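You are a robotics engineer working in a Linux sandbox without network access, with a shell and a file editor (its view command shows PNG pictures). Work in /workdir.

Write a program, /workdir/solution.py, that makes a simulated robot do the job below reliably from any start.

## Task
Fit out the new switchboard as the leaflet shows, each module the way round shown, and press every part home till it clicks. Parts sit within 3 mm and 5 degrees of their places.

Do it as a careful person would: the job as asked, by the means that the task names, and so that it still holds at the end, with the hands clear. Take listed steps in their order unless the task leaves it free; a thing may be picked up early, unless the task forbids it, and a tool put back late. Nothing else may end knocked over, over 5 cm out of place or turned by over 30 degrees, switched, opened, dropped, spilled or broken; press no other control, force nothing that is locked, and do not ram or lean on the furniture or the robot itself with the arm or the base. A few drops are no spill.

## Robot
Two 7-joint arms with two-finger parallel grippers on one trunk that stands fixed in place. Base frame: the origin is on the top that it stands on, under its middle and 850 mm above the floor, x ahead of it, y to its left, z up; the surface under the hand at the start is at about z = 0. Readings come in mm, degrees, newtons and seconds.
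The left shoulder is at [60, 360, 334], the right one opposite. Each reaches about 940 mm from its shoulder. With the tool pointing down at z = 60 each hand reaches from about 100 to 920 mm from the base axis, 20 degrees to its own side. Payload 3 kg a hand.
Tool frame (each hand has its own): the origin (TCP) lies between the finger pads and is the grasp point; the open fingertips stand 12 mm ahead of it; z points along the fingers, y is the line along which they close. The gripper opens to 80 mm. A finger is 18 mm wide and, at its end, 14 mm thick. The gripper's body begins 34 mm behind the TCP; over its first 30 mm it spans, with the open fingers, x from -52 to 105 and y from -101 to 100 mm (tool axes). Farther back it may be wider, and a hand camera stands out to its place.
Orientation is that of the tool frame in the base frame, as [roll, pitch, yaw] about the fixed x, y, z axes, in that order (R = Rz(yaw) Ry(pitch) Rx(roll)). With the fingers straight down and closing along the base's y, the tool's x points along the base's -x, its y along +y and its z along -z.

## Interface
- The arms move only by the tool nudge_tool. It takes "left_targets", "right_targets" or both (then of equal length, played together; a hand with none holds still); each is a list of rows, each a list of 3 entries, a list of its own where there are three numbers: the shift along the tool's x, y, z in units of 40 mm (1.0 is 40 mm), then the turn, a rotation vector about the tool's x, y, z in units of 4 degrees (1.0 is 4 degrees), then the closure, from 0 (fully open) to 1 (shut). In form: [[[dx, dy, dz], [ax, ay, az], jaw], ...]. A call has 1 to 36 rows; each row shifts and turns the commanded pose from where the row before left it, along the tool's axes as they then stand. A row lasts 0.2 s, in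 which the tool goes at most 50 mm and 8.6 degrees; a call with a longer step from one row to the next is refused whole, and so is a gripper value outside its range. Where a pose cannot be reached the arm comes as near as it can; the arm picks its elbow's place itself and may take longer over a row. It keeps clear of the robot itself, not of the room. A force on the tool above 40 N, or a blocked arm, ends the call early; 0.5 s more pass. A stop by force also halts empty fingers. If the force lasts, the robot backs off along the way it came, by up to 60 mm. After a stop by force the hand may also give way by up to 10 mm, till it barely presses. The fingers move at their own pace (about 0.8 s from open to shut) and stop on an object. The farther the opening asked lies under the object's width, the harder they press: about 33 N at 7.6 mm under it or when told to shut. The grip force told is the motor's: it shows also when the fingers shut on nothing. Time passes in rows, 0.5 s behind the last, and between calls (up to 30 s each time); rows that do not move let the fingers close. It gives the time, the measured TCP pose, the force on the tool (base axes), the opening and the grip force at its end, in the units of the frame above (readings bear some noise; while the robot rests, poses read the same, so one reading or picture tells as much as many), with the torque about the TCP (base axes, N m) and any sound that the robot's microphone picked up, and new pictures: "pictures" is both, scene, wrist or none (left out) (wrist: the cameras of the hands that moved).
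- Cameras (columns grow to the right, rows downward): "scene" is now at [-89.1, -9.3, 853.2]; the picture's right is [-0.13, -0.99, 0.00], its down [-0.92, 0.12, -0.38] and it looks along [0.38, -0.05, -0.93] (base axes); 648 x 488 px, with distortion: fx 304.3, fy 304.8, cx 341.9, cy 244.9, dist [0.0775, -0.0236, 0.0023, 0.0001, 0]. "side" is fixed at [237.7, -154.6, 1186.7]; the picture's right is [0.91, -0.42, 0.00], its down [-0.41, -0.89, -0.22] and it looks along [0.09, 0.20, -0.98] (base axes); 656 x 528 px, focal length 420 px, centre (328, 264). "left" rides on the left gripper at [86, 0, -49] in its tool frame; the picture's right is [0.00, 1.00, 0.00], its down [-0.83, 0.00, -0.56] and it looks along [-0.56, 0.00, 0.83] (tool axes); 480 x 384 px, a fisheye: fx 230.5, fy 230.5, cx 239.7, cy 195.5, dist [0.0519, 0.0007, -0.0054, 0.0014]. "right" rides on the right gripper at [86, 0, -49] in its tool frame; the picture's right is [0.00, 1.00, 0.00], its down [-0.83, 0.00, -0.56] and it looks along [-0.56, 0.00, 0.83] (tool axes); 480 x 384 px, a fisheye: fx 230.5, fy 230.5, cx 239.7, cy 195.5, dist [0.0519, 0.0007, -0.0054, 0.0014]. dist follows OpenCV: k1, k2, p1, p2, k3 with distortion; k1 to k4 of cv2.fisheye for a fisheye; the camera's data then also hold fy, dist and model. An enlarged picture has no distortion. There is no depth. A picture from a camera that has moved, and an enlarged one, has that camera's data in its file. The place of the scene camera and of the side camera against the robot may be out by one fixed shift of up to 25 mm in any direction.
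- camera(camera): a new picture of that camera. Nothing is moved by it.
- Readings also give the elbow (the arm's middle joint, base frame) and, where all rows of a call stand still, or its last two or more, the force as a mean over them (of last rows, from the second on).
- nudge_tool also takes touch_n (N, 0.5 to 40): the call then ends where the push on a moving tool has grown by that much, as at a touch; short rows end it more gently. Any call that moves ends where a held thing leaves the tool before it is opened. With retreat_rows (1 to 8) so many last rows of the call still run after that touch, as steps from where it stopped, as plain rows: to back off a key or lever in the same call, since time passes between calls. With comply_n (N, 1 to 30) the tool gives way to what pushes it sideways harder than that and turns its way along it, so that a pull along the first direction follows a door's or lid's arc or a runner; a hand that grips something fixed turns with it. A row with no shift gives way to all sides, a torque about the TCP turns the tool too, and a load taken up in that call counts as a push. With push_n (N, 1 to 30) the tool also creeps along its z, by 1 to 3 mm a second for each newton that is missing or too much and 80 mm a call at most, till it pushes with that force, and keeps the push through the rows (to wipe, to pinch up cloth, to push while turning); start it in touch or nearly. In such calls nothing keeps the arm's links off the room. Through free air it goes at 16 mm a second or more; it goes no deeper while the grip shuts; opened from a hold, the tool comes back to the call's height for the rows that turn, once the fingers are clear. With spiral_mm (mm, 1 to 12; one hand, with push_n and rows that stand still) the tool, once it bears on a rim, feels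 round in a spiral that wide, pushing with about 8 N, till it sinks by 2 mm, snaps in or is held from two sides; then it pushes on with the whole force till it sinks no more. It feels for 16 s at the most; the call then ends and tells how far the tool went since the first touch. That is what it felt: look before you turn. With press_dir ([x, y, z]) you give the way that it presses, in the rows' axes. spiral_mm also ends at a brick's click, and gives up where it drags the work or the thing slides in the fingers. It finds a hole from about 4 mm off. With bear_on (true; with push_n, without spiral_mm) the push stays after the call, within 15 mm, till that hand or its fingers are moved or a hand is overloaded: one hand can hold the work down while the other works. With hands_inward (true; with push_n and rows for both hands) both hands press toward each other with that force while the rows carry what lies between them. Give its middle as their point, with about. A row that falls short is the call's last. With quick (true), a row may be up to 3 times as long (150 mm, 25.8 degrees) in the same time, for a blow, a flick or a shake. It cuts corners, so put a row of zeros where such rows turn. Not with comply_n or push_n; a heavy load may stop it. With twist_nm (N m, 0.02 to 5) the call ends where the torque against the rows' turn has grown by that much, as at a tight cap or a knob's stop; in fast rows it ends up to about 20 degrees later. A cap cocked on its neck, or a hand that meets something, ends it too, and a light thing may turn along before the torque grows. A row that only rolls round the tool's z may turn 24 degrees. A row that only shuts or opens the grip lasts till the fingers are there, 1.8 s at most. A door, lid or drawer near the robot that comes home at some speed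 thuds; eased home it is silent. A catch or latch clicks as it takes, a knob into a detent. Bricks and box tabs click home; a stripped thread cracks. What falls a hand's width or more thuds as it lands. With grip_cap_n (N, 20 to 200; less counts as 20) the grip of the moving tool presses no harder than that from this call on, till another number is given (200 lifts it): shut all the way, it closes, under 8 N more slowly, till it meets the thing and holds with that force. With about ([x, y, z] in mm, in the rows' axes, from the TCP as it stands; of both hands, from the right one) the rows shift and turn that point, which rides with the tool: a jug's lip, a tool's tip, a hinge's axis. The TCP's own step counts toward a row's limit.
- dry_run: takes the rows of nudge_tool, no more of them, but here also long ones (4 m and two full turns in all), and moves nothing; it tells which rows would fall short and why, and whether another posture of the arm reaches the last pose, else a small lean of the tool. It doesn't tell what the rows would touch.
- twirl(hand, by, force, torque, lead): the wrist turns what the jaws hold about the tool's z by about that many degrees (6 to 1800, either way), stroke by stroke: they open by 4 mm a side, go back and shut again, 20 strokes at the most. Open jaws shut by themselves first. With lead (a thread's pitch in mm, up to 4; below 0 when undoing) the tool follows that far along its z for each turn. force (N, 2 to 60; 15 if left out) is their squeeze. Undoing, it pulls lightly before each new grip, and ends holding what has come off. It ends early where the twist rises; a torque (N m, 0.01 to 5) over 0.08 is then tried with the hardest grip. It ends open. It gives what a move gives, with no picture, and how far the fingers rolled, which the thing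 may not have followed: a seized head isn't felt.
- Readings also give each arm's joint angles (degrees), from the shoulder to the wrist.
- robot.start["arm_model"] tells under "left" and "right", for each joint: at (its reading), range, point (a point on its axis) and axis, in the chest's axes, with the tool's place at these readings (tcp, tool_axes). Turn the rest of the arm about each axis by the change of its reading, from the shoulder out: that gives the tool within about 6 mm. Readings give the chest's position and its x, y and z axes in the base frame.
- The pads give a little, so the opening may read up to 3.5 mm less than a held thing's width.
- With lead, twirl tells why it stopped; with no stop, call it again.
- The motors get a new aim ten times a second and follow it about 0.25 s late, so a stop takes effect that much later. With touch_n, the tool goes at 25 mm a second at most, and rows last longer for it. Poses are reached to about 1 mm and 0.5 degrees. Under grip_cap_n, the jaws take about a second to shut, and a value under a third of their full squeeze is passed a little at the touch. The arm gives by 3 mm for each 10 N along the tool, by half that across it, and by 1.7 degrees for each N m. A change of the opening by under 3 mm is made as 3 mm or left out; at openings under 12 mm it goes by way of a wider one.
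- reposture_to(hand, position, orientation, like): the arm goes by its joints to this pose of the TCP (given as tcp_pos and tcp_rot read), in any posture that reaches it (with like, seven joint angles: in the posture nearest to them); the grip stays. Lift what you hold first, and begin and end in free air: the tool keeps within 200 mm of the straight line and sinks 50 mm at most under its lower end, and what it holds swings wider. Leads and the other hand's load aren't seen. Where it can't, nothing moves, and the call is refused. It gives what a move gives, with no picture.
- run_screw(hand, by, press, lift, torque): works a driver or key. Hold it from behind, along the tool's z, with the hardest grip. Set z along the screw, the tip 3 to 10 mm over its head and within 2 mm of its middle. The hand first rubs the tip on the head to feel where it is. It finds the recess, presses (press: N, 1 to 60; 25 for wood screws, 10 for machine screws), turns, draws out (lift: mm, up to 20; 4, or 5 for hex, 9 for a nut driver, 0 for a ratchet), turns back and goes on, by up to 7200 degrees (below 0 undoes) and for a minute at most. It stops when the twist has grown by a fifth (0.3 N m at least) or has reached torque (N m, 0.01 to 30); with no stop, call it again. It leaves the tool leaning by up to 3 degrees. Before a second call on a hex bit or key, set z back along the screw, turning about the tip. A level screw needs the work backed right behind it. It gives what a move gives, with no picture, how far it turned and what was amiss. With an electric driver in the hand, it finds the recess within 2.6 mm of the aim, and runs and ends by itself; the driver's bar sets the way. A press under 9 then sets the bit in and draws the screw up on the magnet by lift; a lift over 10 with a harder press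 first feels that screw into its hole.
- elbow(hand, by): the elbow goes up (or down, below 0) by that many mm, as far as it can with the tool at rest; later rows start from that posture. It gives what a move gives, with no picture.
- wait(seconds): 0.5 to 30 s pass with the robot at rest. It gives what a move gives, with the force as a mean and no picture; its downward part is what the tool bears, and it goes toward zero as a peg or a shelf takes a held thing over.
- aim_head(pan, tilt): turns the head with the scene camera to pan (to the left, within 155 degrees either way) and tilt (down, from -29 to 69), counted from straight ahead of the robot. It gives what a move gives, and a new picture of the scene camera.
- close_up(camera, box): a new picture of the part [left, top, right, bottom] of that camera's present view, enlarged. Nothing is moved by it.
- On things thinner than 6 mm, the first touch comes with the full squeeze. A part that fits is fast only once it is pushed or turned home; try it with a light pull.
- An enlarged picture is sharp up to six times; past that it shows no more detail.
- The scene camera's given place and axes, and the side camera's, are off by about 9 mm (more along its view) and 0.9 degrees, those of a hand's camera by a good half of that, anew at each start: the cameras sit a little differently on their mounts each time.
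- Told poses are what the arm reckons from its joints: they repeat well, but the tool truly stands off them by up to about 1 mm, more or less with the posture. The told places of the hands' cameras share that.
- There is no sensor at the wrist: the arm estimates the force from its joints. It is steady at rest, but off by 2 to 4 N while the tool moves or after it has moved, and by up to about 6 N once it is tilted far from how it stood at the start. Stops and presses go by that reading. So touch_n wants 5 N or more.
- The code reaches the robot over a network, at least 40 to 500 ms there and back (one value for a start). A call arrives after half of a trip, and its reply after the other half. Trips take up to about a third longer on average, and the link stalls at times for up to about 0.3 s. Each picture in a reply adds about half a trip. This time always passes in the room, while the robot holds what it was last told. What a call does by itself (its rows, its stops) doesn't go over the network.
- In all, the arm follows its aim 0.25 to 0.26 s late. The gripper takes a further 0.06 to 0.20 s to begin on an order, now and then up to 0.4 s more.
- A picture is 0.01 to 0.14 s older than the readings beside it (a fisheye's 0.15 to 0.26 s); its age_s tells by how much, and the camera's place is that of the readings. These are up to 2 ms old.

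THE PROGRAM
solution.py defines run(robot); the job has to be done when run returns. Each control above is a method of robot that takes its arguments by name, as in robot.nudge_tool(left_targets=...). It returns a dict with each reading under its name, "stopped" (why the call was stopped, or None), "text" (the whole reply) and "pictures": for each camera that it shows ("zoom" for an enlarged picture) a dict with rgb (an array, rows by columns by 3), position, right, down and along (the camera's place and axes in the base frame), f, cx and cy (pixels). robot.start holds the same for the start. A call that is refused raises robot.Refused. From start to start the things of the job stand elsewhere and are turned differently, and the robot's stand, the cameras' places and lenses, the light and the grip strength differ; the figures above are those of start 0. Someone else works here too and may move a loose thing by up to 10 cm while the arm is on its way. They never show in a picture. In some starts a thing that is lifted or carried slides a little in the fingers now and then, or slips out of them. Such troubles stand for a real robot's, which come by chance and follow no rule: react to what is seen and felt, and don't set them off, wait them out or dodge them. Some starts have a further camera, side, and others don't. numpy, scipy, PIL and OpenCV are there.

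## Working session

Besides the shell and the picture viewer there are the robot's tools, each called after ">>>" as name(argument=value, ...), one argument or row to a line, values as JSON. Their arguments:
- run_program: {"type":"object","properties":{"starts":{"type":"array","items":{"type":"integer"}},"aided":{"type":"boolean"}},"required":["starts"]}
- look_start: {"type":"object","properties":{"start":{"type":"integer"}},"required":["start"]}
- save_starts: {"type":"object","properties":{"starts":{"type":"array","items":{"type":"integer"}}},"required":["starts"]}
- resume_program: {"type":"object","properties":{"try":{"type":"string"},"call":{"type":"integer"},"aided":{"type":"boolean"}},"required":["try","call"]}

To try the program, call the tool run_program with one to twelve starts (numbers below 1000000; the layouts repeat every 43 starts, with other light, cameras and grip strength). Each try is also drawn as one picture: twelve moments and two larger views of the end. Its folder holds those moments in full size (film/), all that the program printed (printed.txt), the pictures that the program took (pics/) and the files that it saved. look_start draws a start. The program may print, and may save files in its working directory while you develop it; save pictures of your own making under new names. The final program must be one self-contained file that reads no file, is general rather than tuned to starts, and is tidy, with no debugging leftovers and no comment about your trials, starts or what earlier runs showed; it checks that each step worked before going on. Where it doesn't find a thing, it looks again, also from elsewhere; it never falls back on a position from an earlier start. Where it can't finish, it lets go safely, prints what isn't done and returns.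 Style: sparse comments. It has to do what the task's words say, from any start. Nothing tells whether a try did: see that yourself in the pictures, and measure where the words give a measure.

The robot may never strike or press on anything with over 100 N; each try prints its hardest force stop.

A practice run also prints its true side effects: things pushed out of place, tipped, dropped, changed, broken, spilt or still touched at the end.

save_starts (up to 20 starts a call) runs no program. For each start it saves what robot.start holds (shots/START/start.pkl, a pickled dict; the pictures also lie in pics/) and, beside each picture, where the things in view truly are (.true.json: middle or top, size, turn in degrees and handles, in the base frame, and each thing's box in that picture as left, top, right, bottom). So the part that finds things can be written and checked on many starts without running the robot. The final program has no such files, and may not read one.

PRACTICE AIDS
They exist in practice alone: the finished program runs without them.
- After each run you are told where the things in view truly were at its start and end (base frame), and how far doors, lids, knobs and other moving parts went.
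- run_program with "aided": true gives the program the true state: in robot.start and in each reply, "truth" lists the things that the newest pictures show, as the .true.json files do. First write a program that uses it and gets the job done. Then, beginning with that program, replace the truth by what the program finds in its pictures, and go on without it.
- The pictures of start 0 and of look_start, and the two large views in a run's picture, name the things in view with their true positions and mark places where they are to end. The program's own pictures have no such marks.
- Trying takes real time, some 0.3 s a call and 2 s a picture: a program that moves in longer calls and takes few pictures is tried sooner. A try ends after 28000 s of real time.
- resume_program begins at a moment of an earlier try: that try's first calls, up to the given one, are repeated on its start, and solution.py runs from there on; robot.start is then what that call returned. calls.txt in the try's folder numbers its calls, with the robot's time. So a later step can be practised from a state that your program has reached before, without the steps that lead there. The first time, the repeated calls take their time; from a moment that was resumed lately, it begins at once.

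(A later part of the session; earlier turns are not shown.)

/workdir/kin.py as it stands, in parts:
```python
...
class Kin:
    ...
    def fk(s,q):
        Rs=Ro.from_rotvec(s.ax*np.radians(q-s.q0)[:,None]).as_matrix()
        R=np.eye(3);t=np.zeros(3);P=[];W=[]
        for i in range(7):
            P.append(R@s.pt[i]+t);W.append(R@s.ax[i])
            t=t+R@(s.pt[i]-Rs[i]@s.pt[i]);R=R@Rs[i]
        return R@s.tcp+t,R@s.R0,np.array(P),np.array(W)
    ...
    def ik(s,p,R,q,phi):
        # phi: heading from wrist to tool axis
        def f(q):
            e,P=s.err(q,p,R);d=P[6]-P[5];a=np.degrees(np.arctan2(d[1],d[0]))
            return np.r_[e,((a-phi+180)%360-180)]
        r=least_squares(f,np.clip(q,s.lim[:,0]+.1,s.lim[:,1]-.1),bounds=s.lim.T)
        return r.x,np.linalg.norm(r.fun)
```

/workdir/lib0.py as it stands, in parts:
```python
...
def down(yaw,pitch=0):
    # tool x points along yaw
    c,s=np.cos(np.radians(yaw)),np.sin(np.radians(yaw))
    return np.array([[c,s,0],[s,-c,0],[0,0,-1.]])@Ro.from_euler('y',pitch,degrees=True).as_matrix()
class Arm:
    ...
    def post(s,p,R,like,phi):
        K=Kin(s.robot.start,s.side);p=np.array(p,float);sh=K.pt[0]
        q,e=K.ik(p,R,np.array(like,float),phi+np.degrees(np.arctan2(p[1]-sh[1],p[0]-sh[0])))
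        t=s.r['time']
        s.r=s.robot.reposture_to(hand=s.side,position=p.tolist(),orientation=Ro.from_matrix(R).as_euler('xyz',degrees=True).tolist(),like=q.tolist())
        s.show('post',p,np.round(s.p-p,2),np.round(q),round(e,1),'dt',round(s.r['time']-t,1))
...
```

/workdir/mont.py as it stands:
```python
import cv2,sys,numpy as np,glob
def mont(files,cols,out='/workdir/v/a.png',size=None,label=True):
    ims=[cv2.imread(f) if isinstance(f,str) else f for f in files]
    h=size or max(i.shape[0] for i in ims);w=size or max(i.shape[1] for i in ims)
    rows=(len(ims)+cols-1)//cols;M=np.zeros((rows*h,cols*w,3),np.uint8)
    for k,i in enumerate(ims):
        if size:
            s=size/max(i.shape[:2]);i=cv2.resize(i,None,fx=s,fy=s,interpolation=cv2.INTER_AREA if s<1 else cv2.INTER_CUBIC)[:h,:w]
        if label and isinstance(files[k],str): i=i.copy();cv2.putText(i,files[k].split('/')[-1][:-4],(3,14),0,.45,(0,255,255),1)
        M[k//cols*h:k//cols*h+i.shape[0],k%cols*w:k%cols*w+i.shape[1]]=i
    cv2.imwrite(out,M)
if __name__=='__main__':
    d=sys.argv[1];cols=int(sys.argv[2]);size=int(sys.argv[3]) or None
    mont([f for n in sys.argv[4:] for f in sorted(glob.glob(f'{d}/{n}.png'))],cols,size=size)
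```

```bash
cd /workdir; head -32 runs/006*/printed.txt | cut -c1-200;  python3 mont.py runs/006_start1 4 0 'a_*'
```

```text
l post [330. 300. 110.] [-0.7 -0.2  0. ] [  59.   14.  -54.  148. -154.  -26.  -17.] 0.0 dt 4.5 q [59.3, 13.4, -53.8, 148.3, -154.9, -25.9, -16.8] F [1.8, -0.3, 0.6] T [0.13, 0.3, 0.19] w 80.0 0.1 Non
[329.4 299.8 109.9] [-179.8, 0.0, -0.1]
[329.5 299.7 109.9] [-179.8, 0.0, -0.1]
[329.4 299.7 109.9] [-179.8, 0.0, -0.1]
[329.4 299.7 109.9] [-179.8, 0.0, -0.1]
[329.4 299.7 109.9] [-179.8, 0.0, -0.1]
[329.4 299.7 109.9] [-179.8, 0.0, -0.1]
[329.4 299.7 109.9] [-179.8, 0.0, -0.1]
l go [330 300 110] [ 0.6 -0.5  0.1] [-0.3 -0.1  0.1] q [58.1, 13.4, -53.2, 148.2, -154.0, -26.0, -18.0] F [1.5, 0.8, 0.4] T [0.0, 0.38, 0.05] w 80.0 0.1 None {}
l go [330 300 110] [-0.1 -0.1  0.1] [ 0.2 -0.  -0.4] q [59.4, 13.5, -53.9, 148.2, -154.8, -25.9, -16.3] F [1.8, -0.1, -0.5] T [0.1, 0.26, -0.05] w 80.0 0.1 None {}
l go [330 300 110] [0.  0.  0.1] [0.2 0.  0.1] q [59.2, 13.5, -53.7, 148.2, -154.8, -25.9, -16.7] F [1.6, -0.7, -0.7] T [0.14, 0.25, -0.05] w 80.0 0.0 None {}
l go [234 215  75] [-0.1  0.3 -0.4] [-0.1  0.1 -0.1] q [76.0, 11.8, -46.7, 158.2, -146.9, -15.9, -2.2] F [1.3, 0.6, -0.5] T [-0.12, 0.19, -0.05] w 80.0 0.0 None {}
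l go [234 255  75] [ 0.5 -0.2  0.9] [-0.4  0.   0. ] q [68.3, 8.7, -48.5, 162.0, -150.1, -13.9, -8.9] F [1.1, -0.4, 0.1] T [-0.05, 0.14, 0.1] w 80.0 0.1 None {}
l go [234 295  75] [-0.2 -0.3 -0.2] [0.2 0.1 0.1] q [61.3, 7.1, -50.9, 164.4, -154.1, -12.3, -14.9] F [0.5, -0.6, 0.1] T [0.06, 0.01, 0.04] w 80.0 0.0 None {}
l go [233 375  75] [0.3 0.9 0.2] [-0.   0.1  0.1] q [37.0, 5.5, -52.2, 166.1, -157.1, -11.3, -37.6] F [0.8, -1.1, -0.5] T [0.13, -0.07, 0.06] w 80.0 0.0 None {}
l go [308 235  75] [-0.4 -1.1 -1.1] [ 0.2 -0.2 -0.2] q [61.6, 18.8, -43.9, 148.9, -143.2, -21.6, -15.4] F [-0.2, 1.3, 0.8] T [-0.17, 0.25, -0.13] w 80.0 0.0 None {}
l go [307 315  75] [0.6 0.2 0.5] [-0.2 -0.   0.6] q [43.9, 14.7, -43.6, 153.7, -145.9, -18.6, -31.9] F [1.0, -1.9, 0.0] T [0.18, 0.12, -0.03] w 80.0 0.0 None {}
l go [307 395  75] [-1.   0.3 -0.6] [-0.3  0.  -0.3] q [24.3, 14.4, -42.4, 154.0, -146.6, -18.2, -48.9] F [2.1, -1.1, 0.0] T [0.05, 0.11, -0.03] w 80.0 0.1 None {}
l go [354 235  75] [ 1.1 -1.2 -0.8] [ 0.2 -0.2 -0.1] q [57.0, 24.2, -42.8, 140.8, -141.5, -26.3, -18.6] F [1.3, 0.9, 0.4] T [-0.31, 0.25, -0.09] w 80.0 0.1 None {}
l go [353 315  75] [-0.5  1.5  0.6] [-0.1  0.4  0.1] q [41.8, 20.0, -42.4, 146.0, -143.3, -22.7, -33.3] F [1.3, -1.1, -0.3] T [-0.04, 0.04, 0.0] w 80.0 0.0 None {}
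l go [353 395  75] [-0.7  0.3  0.3] [ 0.  -0.2  0.2] q [26.0, 20.2, -41.7, 145.6, -144.5, -23.1, -47.3] F [0.8, -0.5, 0.1] T [0.0, -0.02, 0.01] w 80.0 0.0 None {}
l go [300 375  75] [ 0.6 -0.5 -0.6] [ 0.3  0.2 -0.3] q [31.6, 13.5, -44.5, 155.5, -147.3, -17.1, -43.3] F [2.2, -0.4, 0.9] T [0.05, 0.39, -0.18] w 80.0 0.0 None {}
l go [233 415  75] [ 1.1 -0.7  0.6] [-0.2  0.  -0.2] q [21.8, 6.5, -49.6, 164.7, -155.2, -12.3, -51.6] F [1.1, -0.8, 0.6] T [0.03, 0.14, -0.03] w 80.0 0.1 None {}
l go [233 415  75] [-0.5  0.7 -0.5] [-0.2 -0.   0.3] q [20.6, 6.5, -49.0, 165.0, -154.9, -12.0, -53.2] F [0.3, 0.0, 0.8] T [-0.1, 0.04, 0.12] w 30.4 0.1 None {}
l go [233 415  75] [-0.8 -0.5 -0.4] [ 0.3 -0.  -0.2] q [23.3, 6.4, -50.3, 165.0, -156.3, -11.7, -50.0] F [0.8, 0.1, 1.4] T [-0.14, 0.12, 0.11] w 30.4 0.1 None {}
l go [233 415  75] [0.5 0.7 0.7] [-0.2 -0.1  0.3] q [21.5, 6.5, -49.5, 164.7, -155.5, -12.3, -52.2] F [1.4, -0.8, 0.3] T [-0.06, 0.18, 0.02] w 30.4 0.1 None {}
l go [233 415  41] [-0.5 -0.3  8.3] [-0.2 -0.2 -0.1] q [-12.8, 9.6, -22.8, 167.4, -136.9, -5.6, -78.3] F [1.4, -0.2, 1.8] T [0.1, 0.26, 0.0] w 30.4 0.0 stopped in row 4 (left hand): the force on the t
l go [233 415  41] [-0.1  1.1  6.8] [-0.4  0.2 -0.1] q [-19.4, 9.8, -17.0, 167.2, -137.6, -4.8, -78.4] F [1.0, -0.2, 2.0] T [0.16, 0.27, 0.07] w 20.7 38.9 stopped in row 1 (left hand): the force on th
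time: 43.1
left_tcp_pos: [232.9, 416.1, 47.8]
left_tcp_rot: [179.6, -0.2, 0.1]
left_wrist_force: [1.0, -0.2, 2.0]
```

View /workdir/v/a.png

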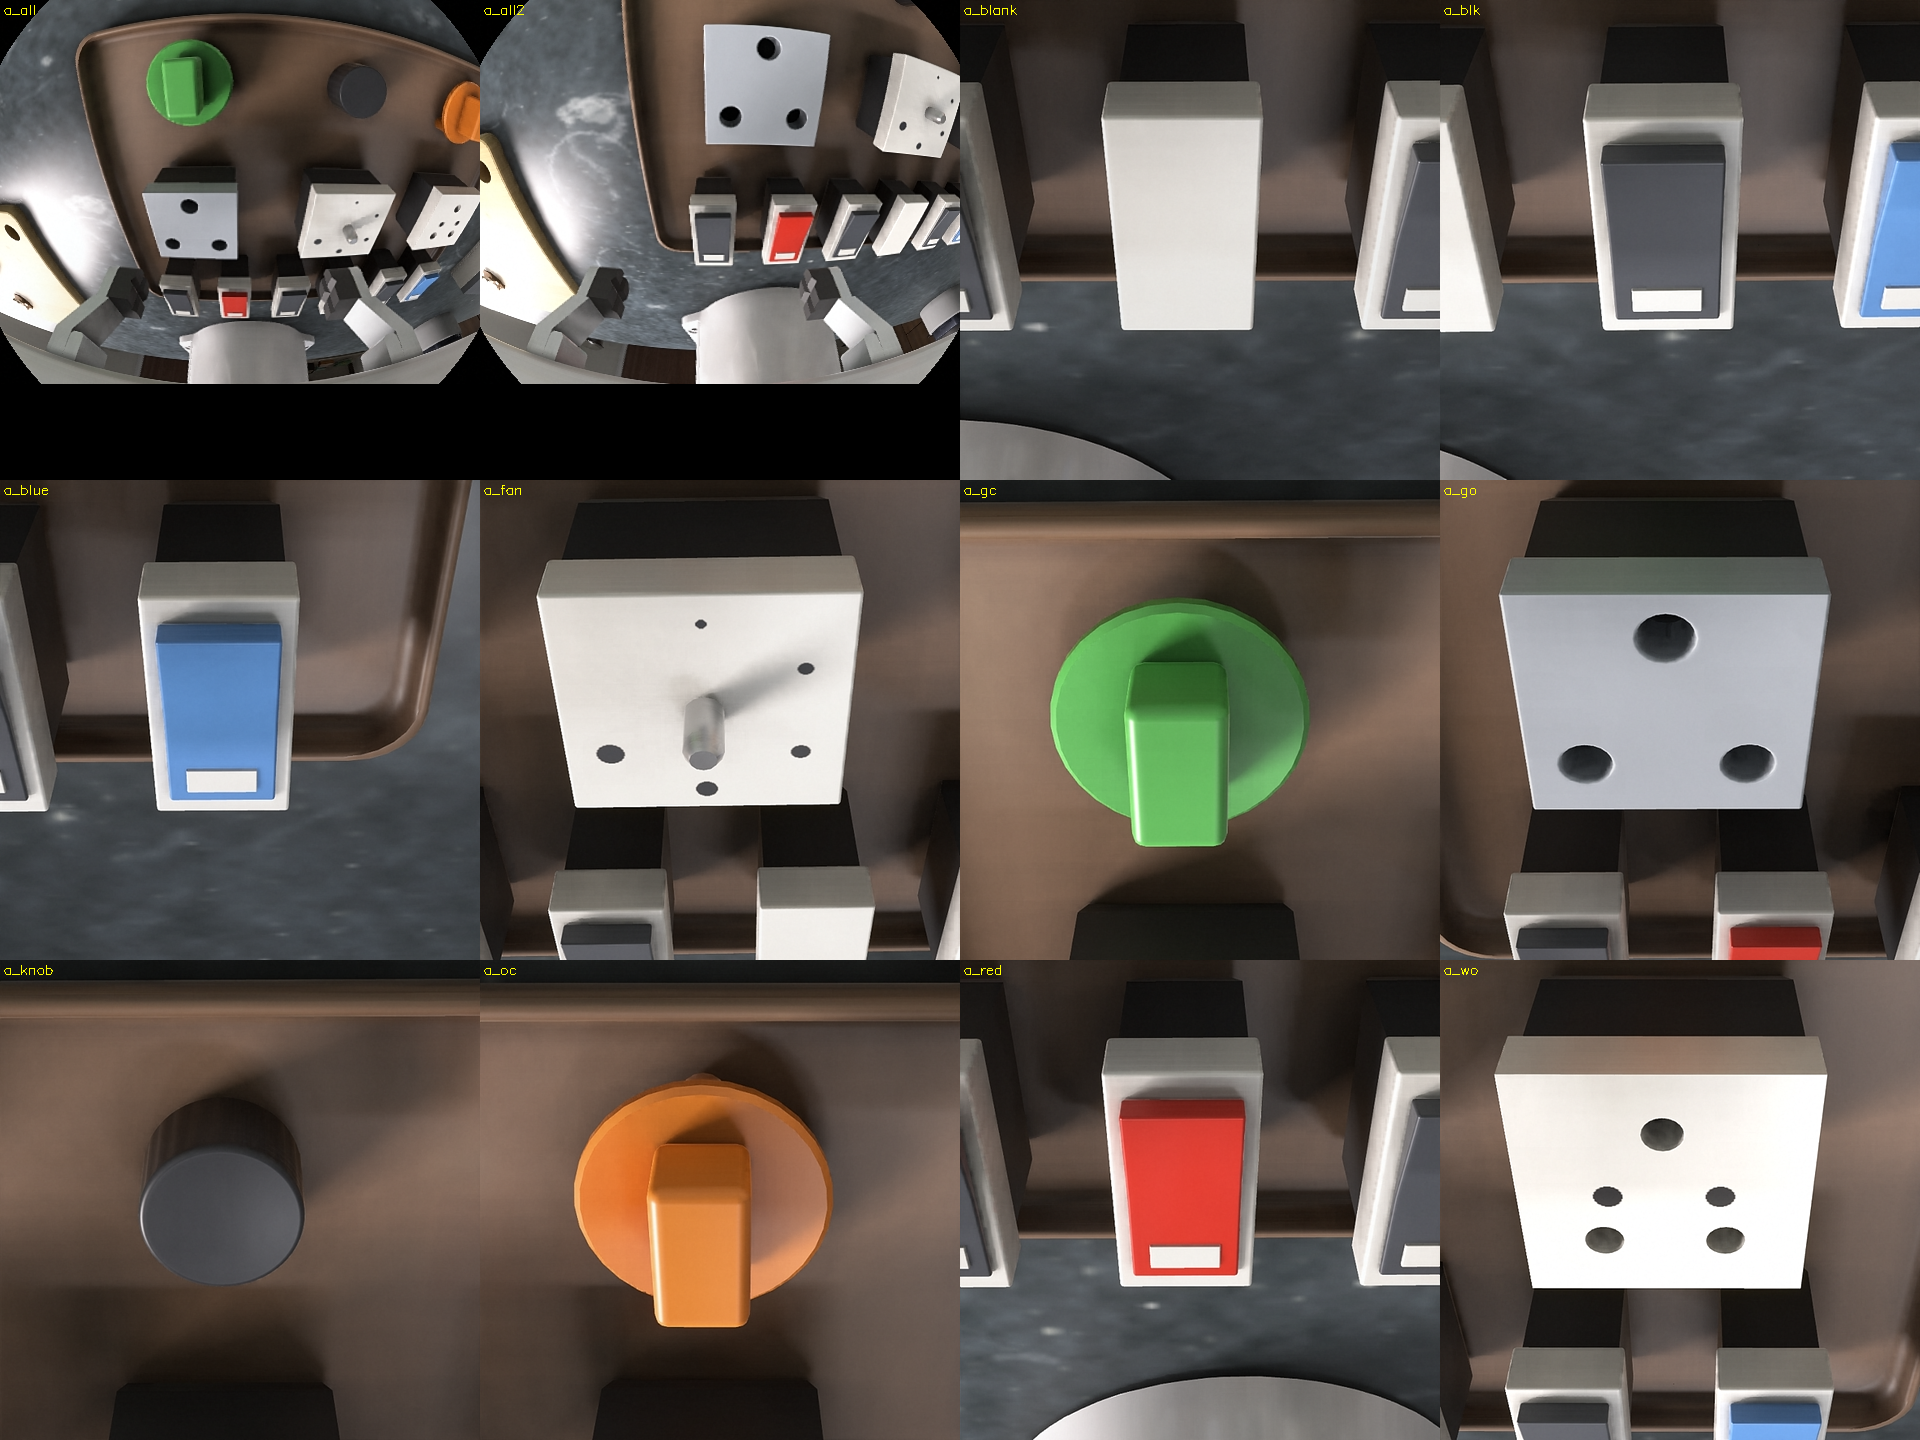

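```bash
cd /workdir; python3 mont.py runs/006_start1 3 0 f30 f31 g0 g1 g2 s1
```

```text
(no output)
```

View /workdir/v/a.png

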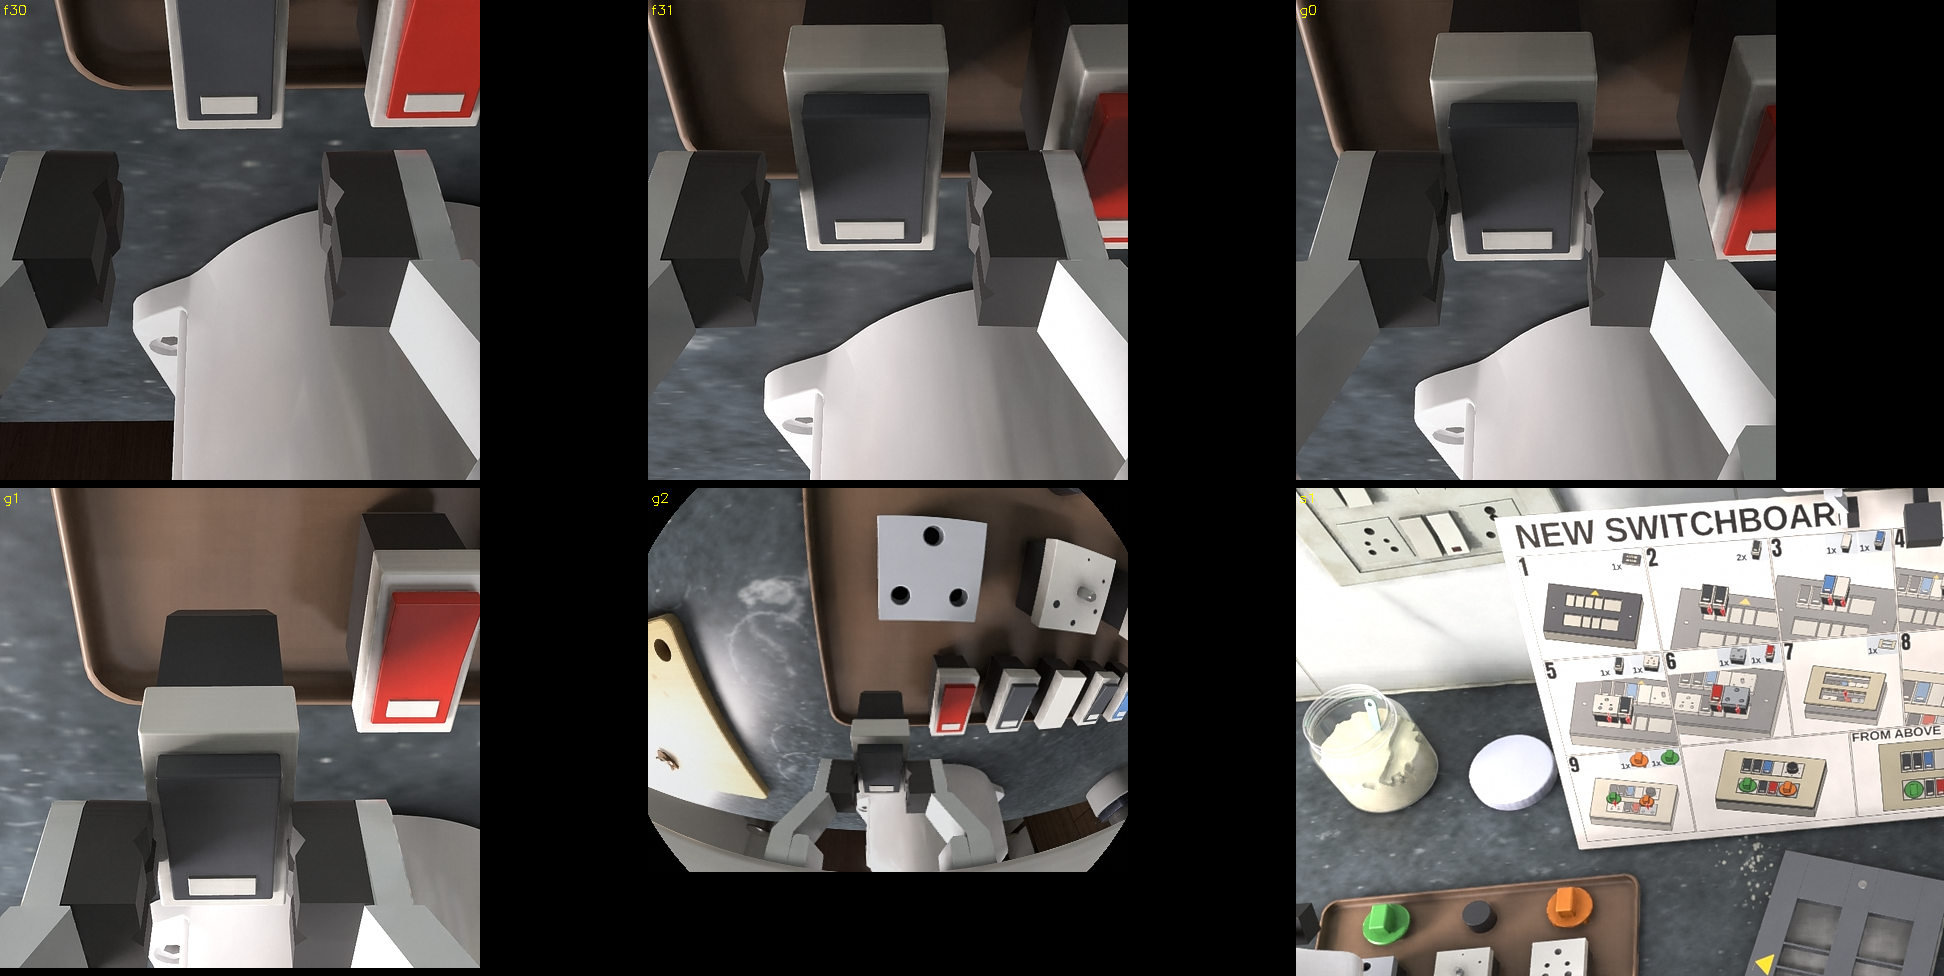

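```bash
cd /workdir; cat > vis0.py <<'EOF'
import numpy as np,cv2,pickle
from scipy.spatial.transform import Rotation as Ro
from scipy.optimize import least_squares
def load(f): return pickle.load(open(f+'.pkl','rb'))
def cam(p,k):
    A=Ro.from_matrix(np.array([p['right'],p['down'],p['along']]).T).as_matrix()
    return np.array(p['position'])+A@k[:3],A@Ro.from_rotvec(np.radians(k[3:6])).as_matrix()
def proj(p,k,X):
    c,A=cam(p,k);v=(np.asarray(X,float)-c)@A
    if p.get('model')=='fisheye':
        r=np.hypot(v[...,0],v[...,1])+1e-9;t=np.arctan2(r,v[...,2]);d=p['dist'];t2=t*t
        s=t*(1+t2*(d[0]+t2*(d[1]+t2*(d[2]+t2*d[3]))))/r
    else: s=1/v[...,2]
    return v[...,:2]*s[...,None]*p['f']+[p['cx'],p['cy']]
def ray(p,k,u):
    c,A=cam(p,k);m=(np.asarray(u,float)-[p['cx'],p['cy']])/p['f']
    if p.get('model')=='fisheye':
        r=np.linalg.norm(m,axis=-1)+1e-9;t=r.copy();d=p['dist']
        for _ in range(8): t2=t*t;t=r/(1+t2*(d[0]+t2*(d[1]+t2*(d[2]+t2*d[3]))))
        v=np.concatenate([m*(np.sin(t)/r)[...,None],np.cos(t)[...,None]],-1)
    else: v=np.concatenate([m,np.ones(m.shape[:-1]+(1,))],-1)
    return c,v@A.T
def onz(p,k,u,z):
    c,v=ray(p,k,u);return c+v*((z-c[2])/v[...,2])[...,None]
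def pose(x,y,z,yaw):
    return np.array([x,y,z],float),Ro.from_euler('z',yaw,degrees=True).as_matrix()
def ortho(p,k,T,w,h,res,z=0,c=(0,0)):
    xs=np.arange(-w/2,w/2,res)+c[0];ys=np.arange(h/2,-h/2,-res)+c[1]
    X=np.stack(list(np.meshgrid(xs,ys))+[np.full((len(ys),len(xs)),z)],-1)@T[1].T+T[0]
    u=proj(p,k,X).astype(np.float32)
    return cv2.remap(p['rgb'][:,:,::-1],u[...,0],u[...,1],cv2.INTER_CUBIC)
def grid(im,w,h,res,step=10,c=(0,0)):
    im=im.copy()
    for x in np.arange(np.ceil((c[0]-w/2)/step)*step,c[0]+w/2,step):
        i=int(round((x-c[0]+w/2)/res));im[::6,min(i,im.shape[1]-1)]=(0,255,255);cv2.putText(im,'%d'%x,(i+1,10),0,.35,(0,255,255))
    for y in np.arange(np.ceil((c[1]-h/2)/step)*step,c[1]+h/2,step):
        j=int(round((c[1]+h/2-y)/res));im[min(j,im.shape[0]-1),::6]=(0,255,255);cv2.putText(im,'%d'%y,(1,j-1),0,.35,(0,255,255))
    return im
EOF
cat > cal0.py <<'EOF'
from vis0 import *
np.set_printoptions(precision=2,suppress=True,linewidth=200)
P=[load(f'runs/004_start1/k{i}') for i in range(8)]
def tri(p):
    im=cv2.resize(p['rgb'].astype(np.float32),None,fx=4,fy=4,interpolation=cv2.INTER_CUBIC)
    y=(im[...,0]+im[...,1])/2-im[...,2]
    u=proj(p,np.zeros(6),[271+19,1+60,36])
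    if not(0<u[0]<480 and 0<u[1]<im.shape[0]/4):return None
    u=(u*4).astype(int);m=np.zeros(y.shape,np.uint8);cv2.circle(m,tuple(u),int(p['f']*.6),1,-1)
    m=((y>.5*np.percentile(y[m>0],99))&(m>0)).astype(np.uint8)
    c=max(cv2.findContours(m,0,1)[0],key=cv2.contourArea)[:,0]
    X=onz(p,np.zeros(6),(c+.5)/4-.5,36)[:,:2]
    t=cv2.minEnclosingTriangle(X.astype(np.float32)[:,None])[1][:,0]
    t=t[np.argsort(np.arctan2(*(t-t.mean(0)).T[::-1]))]
    return proj(p,np.zeros(6),np.c_[t,[36]*3]),t
obs=[]
for p in P:
    r=tri(p)
    if r: obs.append((p,r[0]));print(r[1].ravel())
def f(x): return np.concatenate([(onz(p,x,u,36)[:,:2]-x[6:].reshape(3,2)).ravel() for p,u in obs]+[x[:3]*.02,x[3:6]*.1])
r=least_squares(f,np.r_[np.zeros(6),onz(obs[0][0],np.zeros(6),obs[0][1],36)[:,:2].ravel()])
print(r.x,r.fun);k=r.x[:6];np.save('k1.npy',k)
T=pose(271,1,36,-18)
from mont import mont
mont([grid(cv2.convertScaleAbs(ortho(P[i],k,T,240,170,.25),alpha=2),240,170,.25) for i in (1,2,4,6)],2)
EOF
python3 cal0.py
```

```text
[277.98  55.98 297.41  49.66 292.03  66.39]
[279.08  56.85 298.6   50.39 293.2   67.39]
[277.88  57.09 297.17  50.83 292.11  67.68]
[278.74  57.57 298.49  49.43 292.78  67.89]
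[276.74  61.61 296.17  55.29 290.88  72.03]
[276.85  61.47 296.29  55.1  291.04  71.94]
[283.19  58.13 302.11  51.86 297.09  68.44]
[282.67  58.7  302.1   52.14 296.82  69.06]
[  2.57  -0.77   3.27  -0.36   0.26   0.05 279.61  59.11 298.7   52.67 293.48  69.41] [-0.05 -0.18  0.12  0.08  0.   -0.12  0.01 -0.03  0.16  0.14  0.06  0.1  -0.51 -0.07 -0.56  0.28 -0.34  0.09  0.33  0.4   0.75 -1.09  0.31  0.29 -0.02  0.03 -0.11  0.32 -0.09 -0.06  0.09 -0.1   0.01
  0.14  0.07 -0.15  0.33 -0.31 -0.18 -0.07  0.13 -0.39 -0.18  0.26 -0.19  0.21 -0.14  0.23  0.05 -0.02  0.07 -0.04  0.03  0.  ]
```

View /workdir/v/a.png

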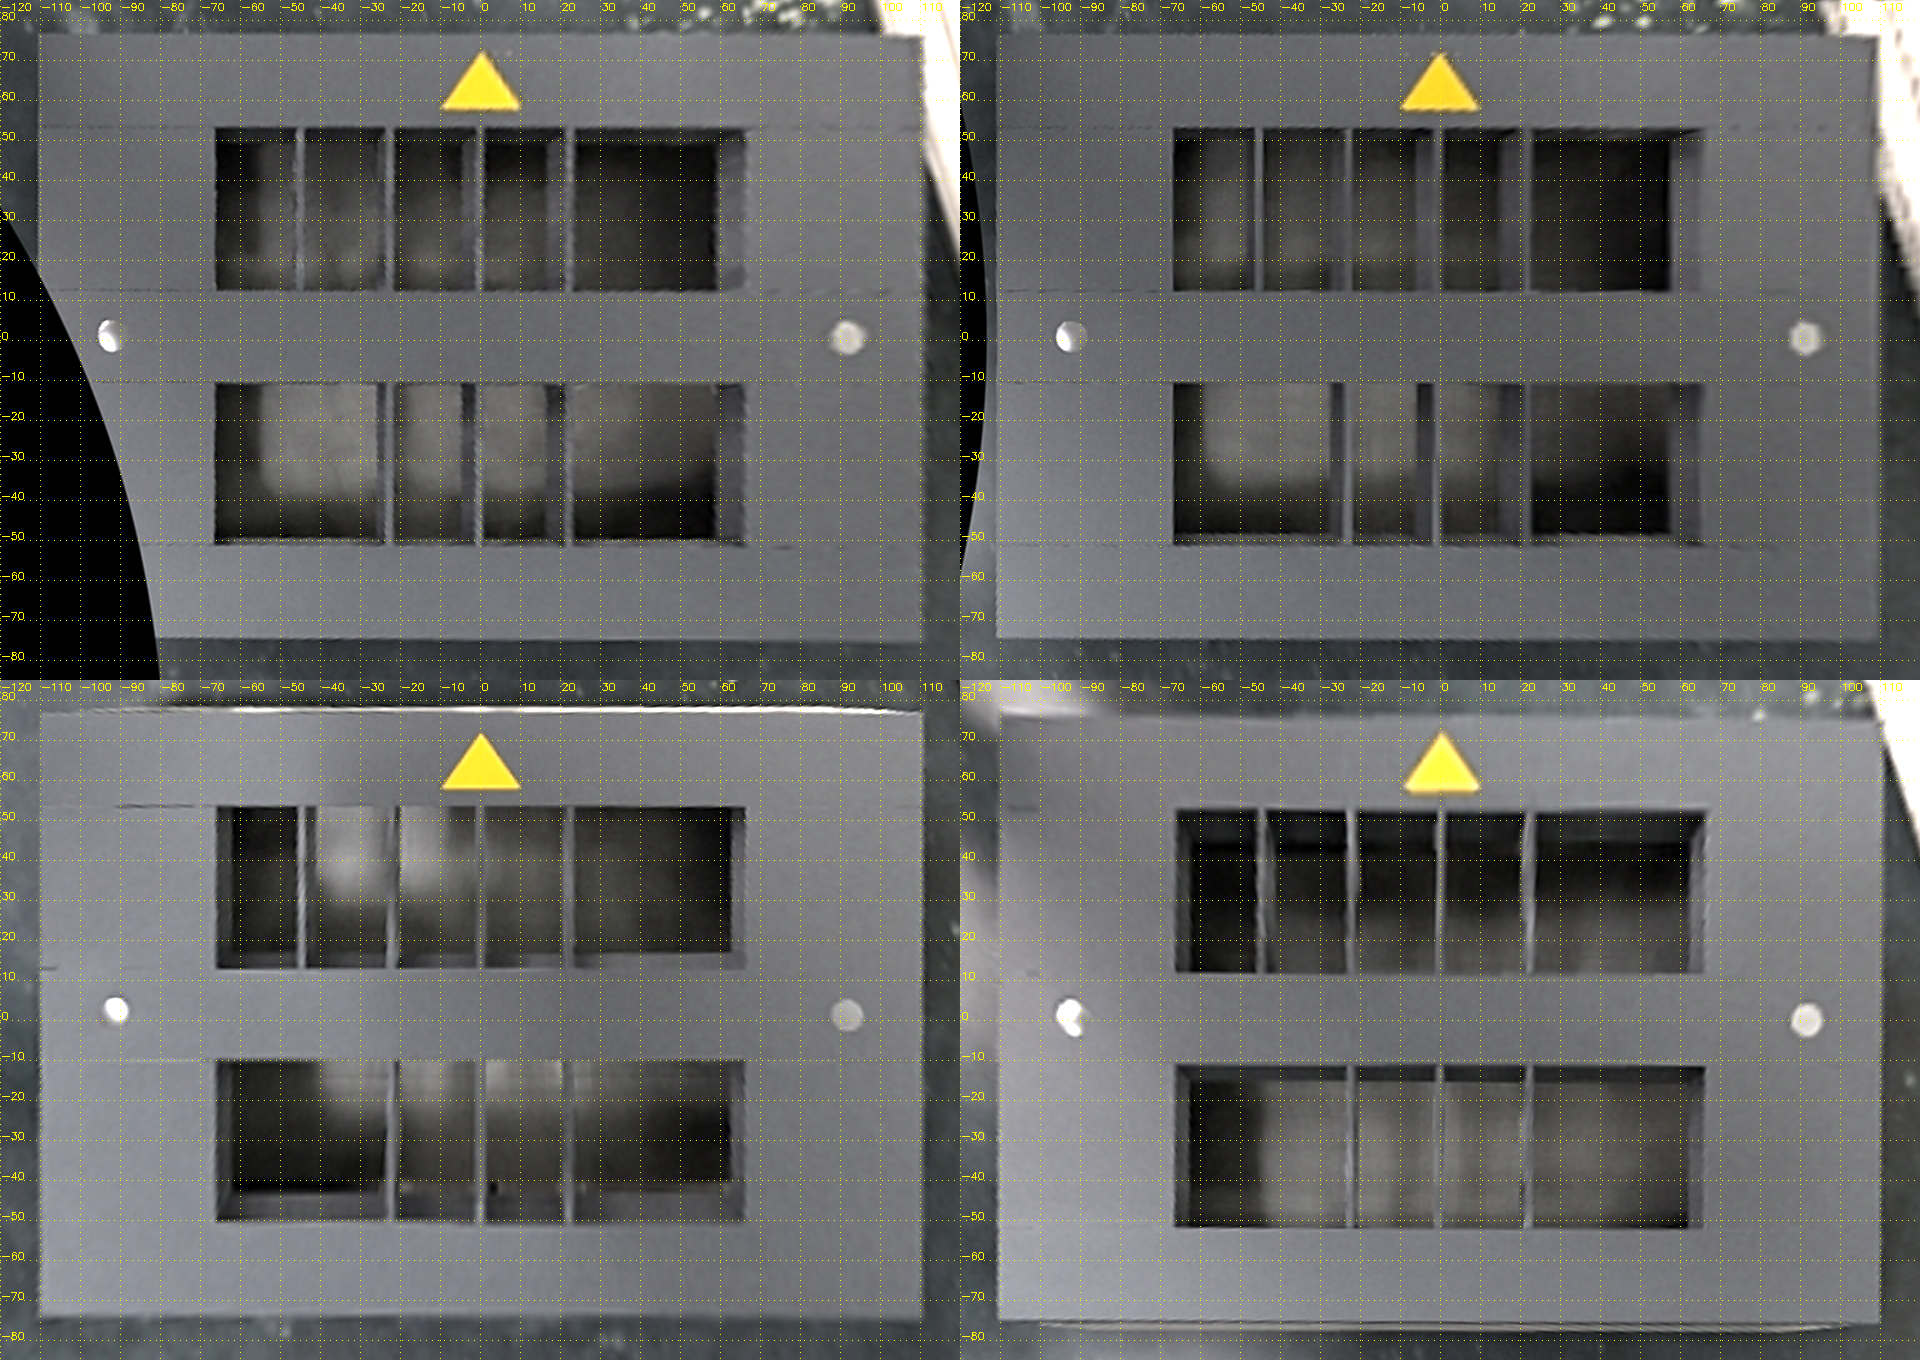

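```bash
cd /workdir; python3 -c "
from kin import *;from lib0 import *;from vis0 import *
np.set_printoptions(precision=2,suppress=True,linewidth=200)
for sd in ('left','right'):
  for s in (1,7):
    st=pickle.load(open(f'shots/{s}/start.pkl','rb'));K=Kin(st,sd)
    p,R,P,W=K.fk(np.zeros(7));print(sd,p,R.ravel());print(P.ravel());print(W.ravel(),K.lim.ravel())
st=pickle.load(open('shots/1/start.pkl','rb'));K=Kin(st,'left')
q,e=K.ik(np.array([300,50,150.]),down(72),np.array([0,15,0,130,0,50,0.]),np.degrees(np.arctan2(-310,240)));print(q,e)
q0=np.array([84.8,14.9,-84.6,155.6,-146,-27.5,-30.9])
for t in np.linspace(0,1,11):
    p,R,P,W=K.fk(q0+(q-q0)*t);print(p,np.degrees(np.arccos(-R[2,2])).round(),P[3])
from mont import mont
L=[]
for s in (0,1,3,5):
  st=pickle.load(open(f'shots/{s}/start.pkl','rb'));p=st['pictures']['side']
  L.append(grid(ortho(p,np.zeros(6),pose(0,0,0,0),900,1400,2,c=(250,0)),900,1400,2,100,c=(250,0)))
mont(L,4)
"
```

```text
left [ -28.02  360.04 1240.99] [ 1.  0.  0. -0.  1.  0. -0. -0.  1.]
[  60.    360.    334.     60.    360.    334.     59.99  360.02  650.06  142.5   359.95  650.     59.97  359.97 1034.     59.97  359.97 1034.    -28.03  359.96 1140.99]
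[ 0.  0. -1.  0.  1.  0. -0. -0. -1.  0.  1. -0. -0.  0. -1.  0.  1. -0. -0. -0. -1.] [-164.  164.  -99.   99. -164.  164.    6.  174. -164.  164.  -33.  179. -209.  119.]
left [ -27.76  359.81 1241.11] [ 1.  0. -0. -0.  1.  0.  0. -0.  1.]
[  60.17  359.79  334.     60.17  359.79  334.     60.16  359.77  650.08  142.7   359.74  650.07   60.21  359.79 1034.08   60.21  359.79 1034.08  -27.8   359.81 1141.11]
[ 0.  0. -1.  0.  1.  0.  0.  0. -1.  0.  1. -0.  0. -0. -1.  0.  1. -0.  0. -0. -1.] [-164.  164.  -99.   99. -164.  164.    6.  174. -164.  164.  -33.  179. -209.  119.]
right [ -28.05 -359.97 1240.98] [ 1.  0. -0. -0.  1.  0.  0. -0.  1.]
[  60.   -360.    334.     60.   -360.    334.     60.   -360.05  650.07  142.48 -360.03  650.02   59.96 -360.   1034.02   59.96 -360.   1034.02  -28.01 -359.96 1140.98]
[ 0.  0.  1.  0.  1.  0. -0.  0.  1.  0.  1. -0. -0.  0.  1.  0.  1. -0. -0.  0.  1.] [-164.  164.  -99.   99. -164.  164.    6.  174. -164.  164.  -33.  179. -209.  119.]
right [ -28.04 -360.22 1241.09] [ 1.  0. -0. -0.  1. -0.  0.  0.  1.]
[  60.03 -360.21  334.     60.03 -360.21  334.     60.01 -360.24  650.01  142.5  -360.22  650.02   59.93 -360.18 1034.02   59.93 -360.18 1034.02  -28.09 -360.22 1141.09]
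[ 0.  0.  1.  0.  1.  0.  0.  0.  1.  0.  1.  0. -0. -0.  1.  0.  1.  0. -0. -0.  1.] [-164.  164.  -99.   99. -164.  164.    6.  174. -164.  164.  -33.  179. -209.  119.]
[ 52.2   -5.8    0.05 157.67   0.01  28.12 -55.76] 4.83431811557779e-13
[299.12 314.4  120.33] 0.0 [149.85 279.   637.36]
[325.11 260.35 109.19] 7.0 [152.39 283.25 637.71]
[348.85 212.8  105.93] 13.0 [152.96 287.53 638.58]
[368.75 172.92 108.33] 17.0 [151.59 291.81 639.98]
[383.22 140.9  114.2 ] 20.0 [148.29 296.09 641.87]
[390.81 116.12 121.57] 20.0 [143.11 300.35 644.16]
[390.35  97.32 129.  ] 19.0 [136.08 304.58 646.73]
[381.06  82.91 135.59] 16.0 [127.24 308.73 649.46]
[362.67  71.18 141.09] 12.0 [116.66 312.78 652.15]
[335.41  60.62 145.7 ] 7.0 [104.43 316.66 654.64]
[300.  50. 150.] 0.0 [ 90.64 320.31 656.72]
```

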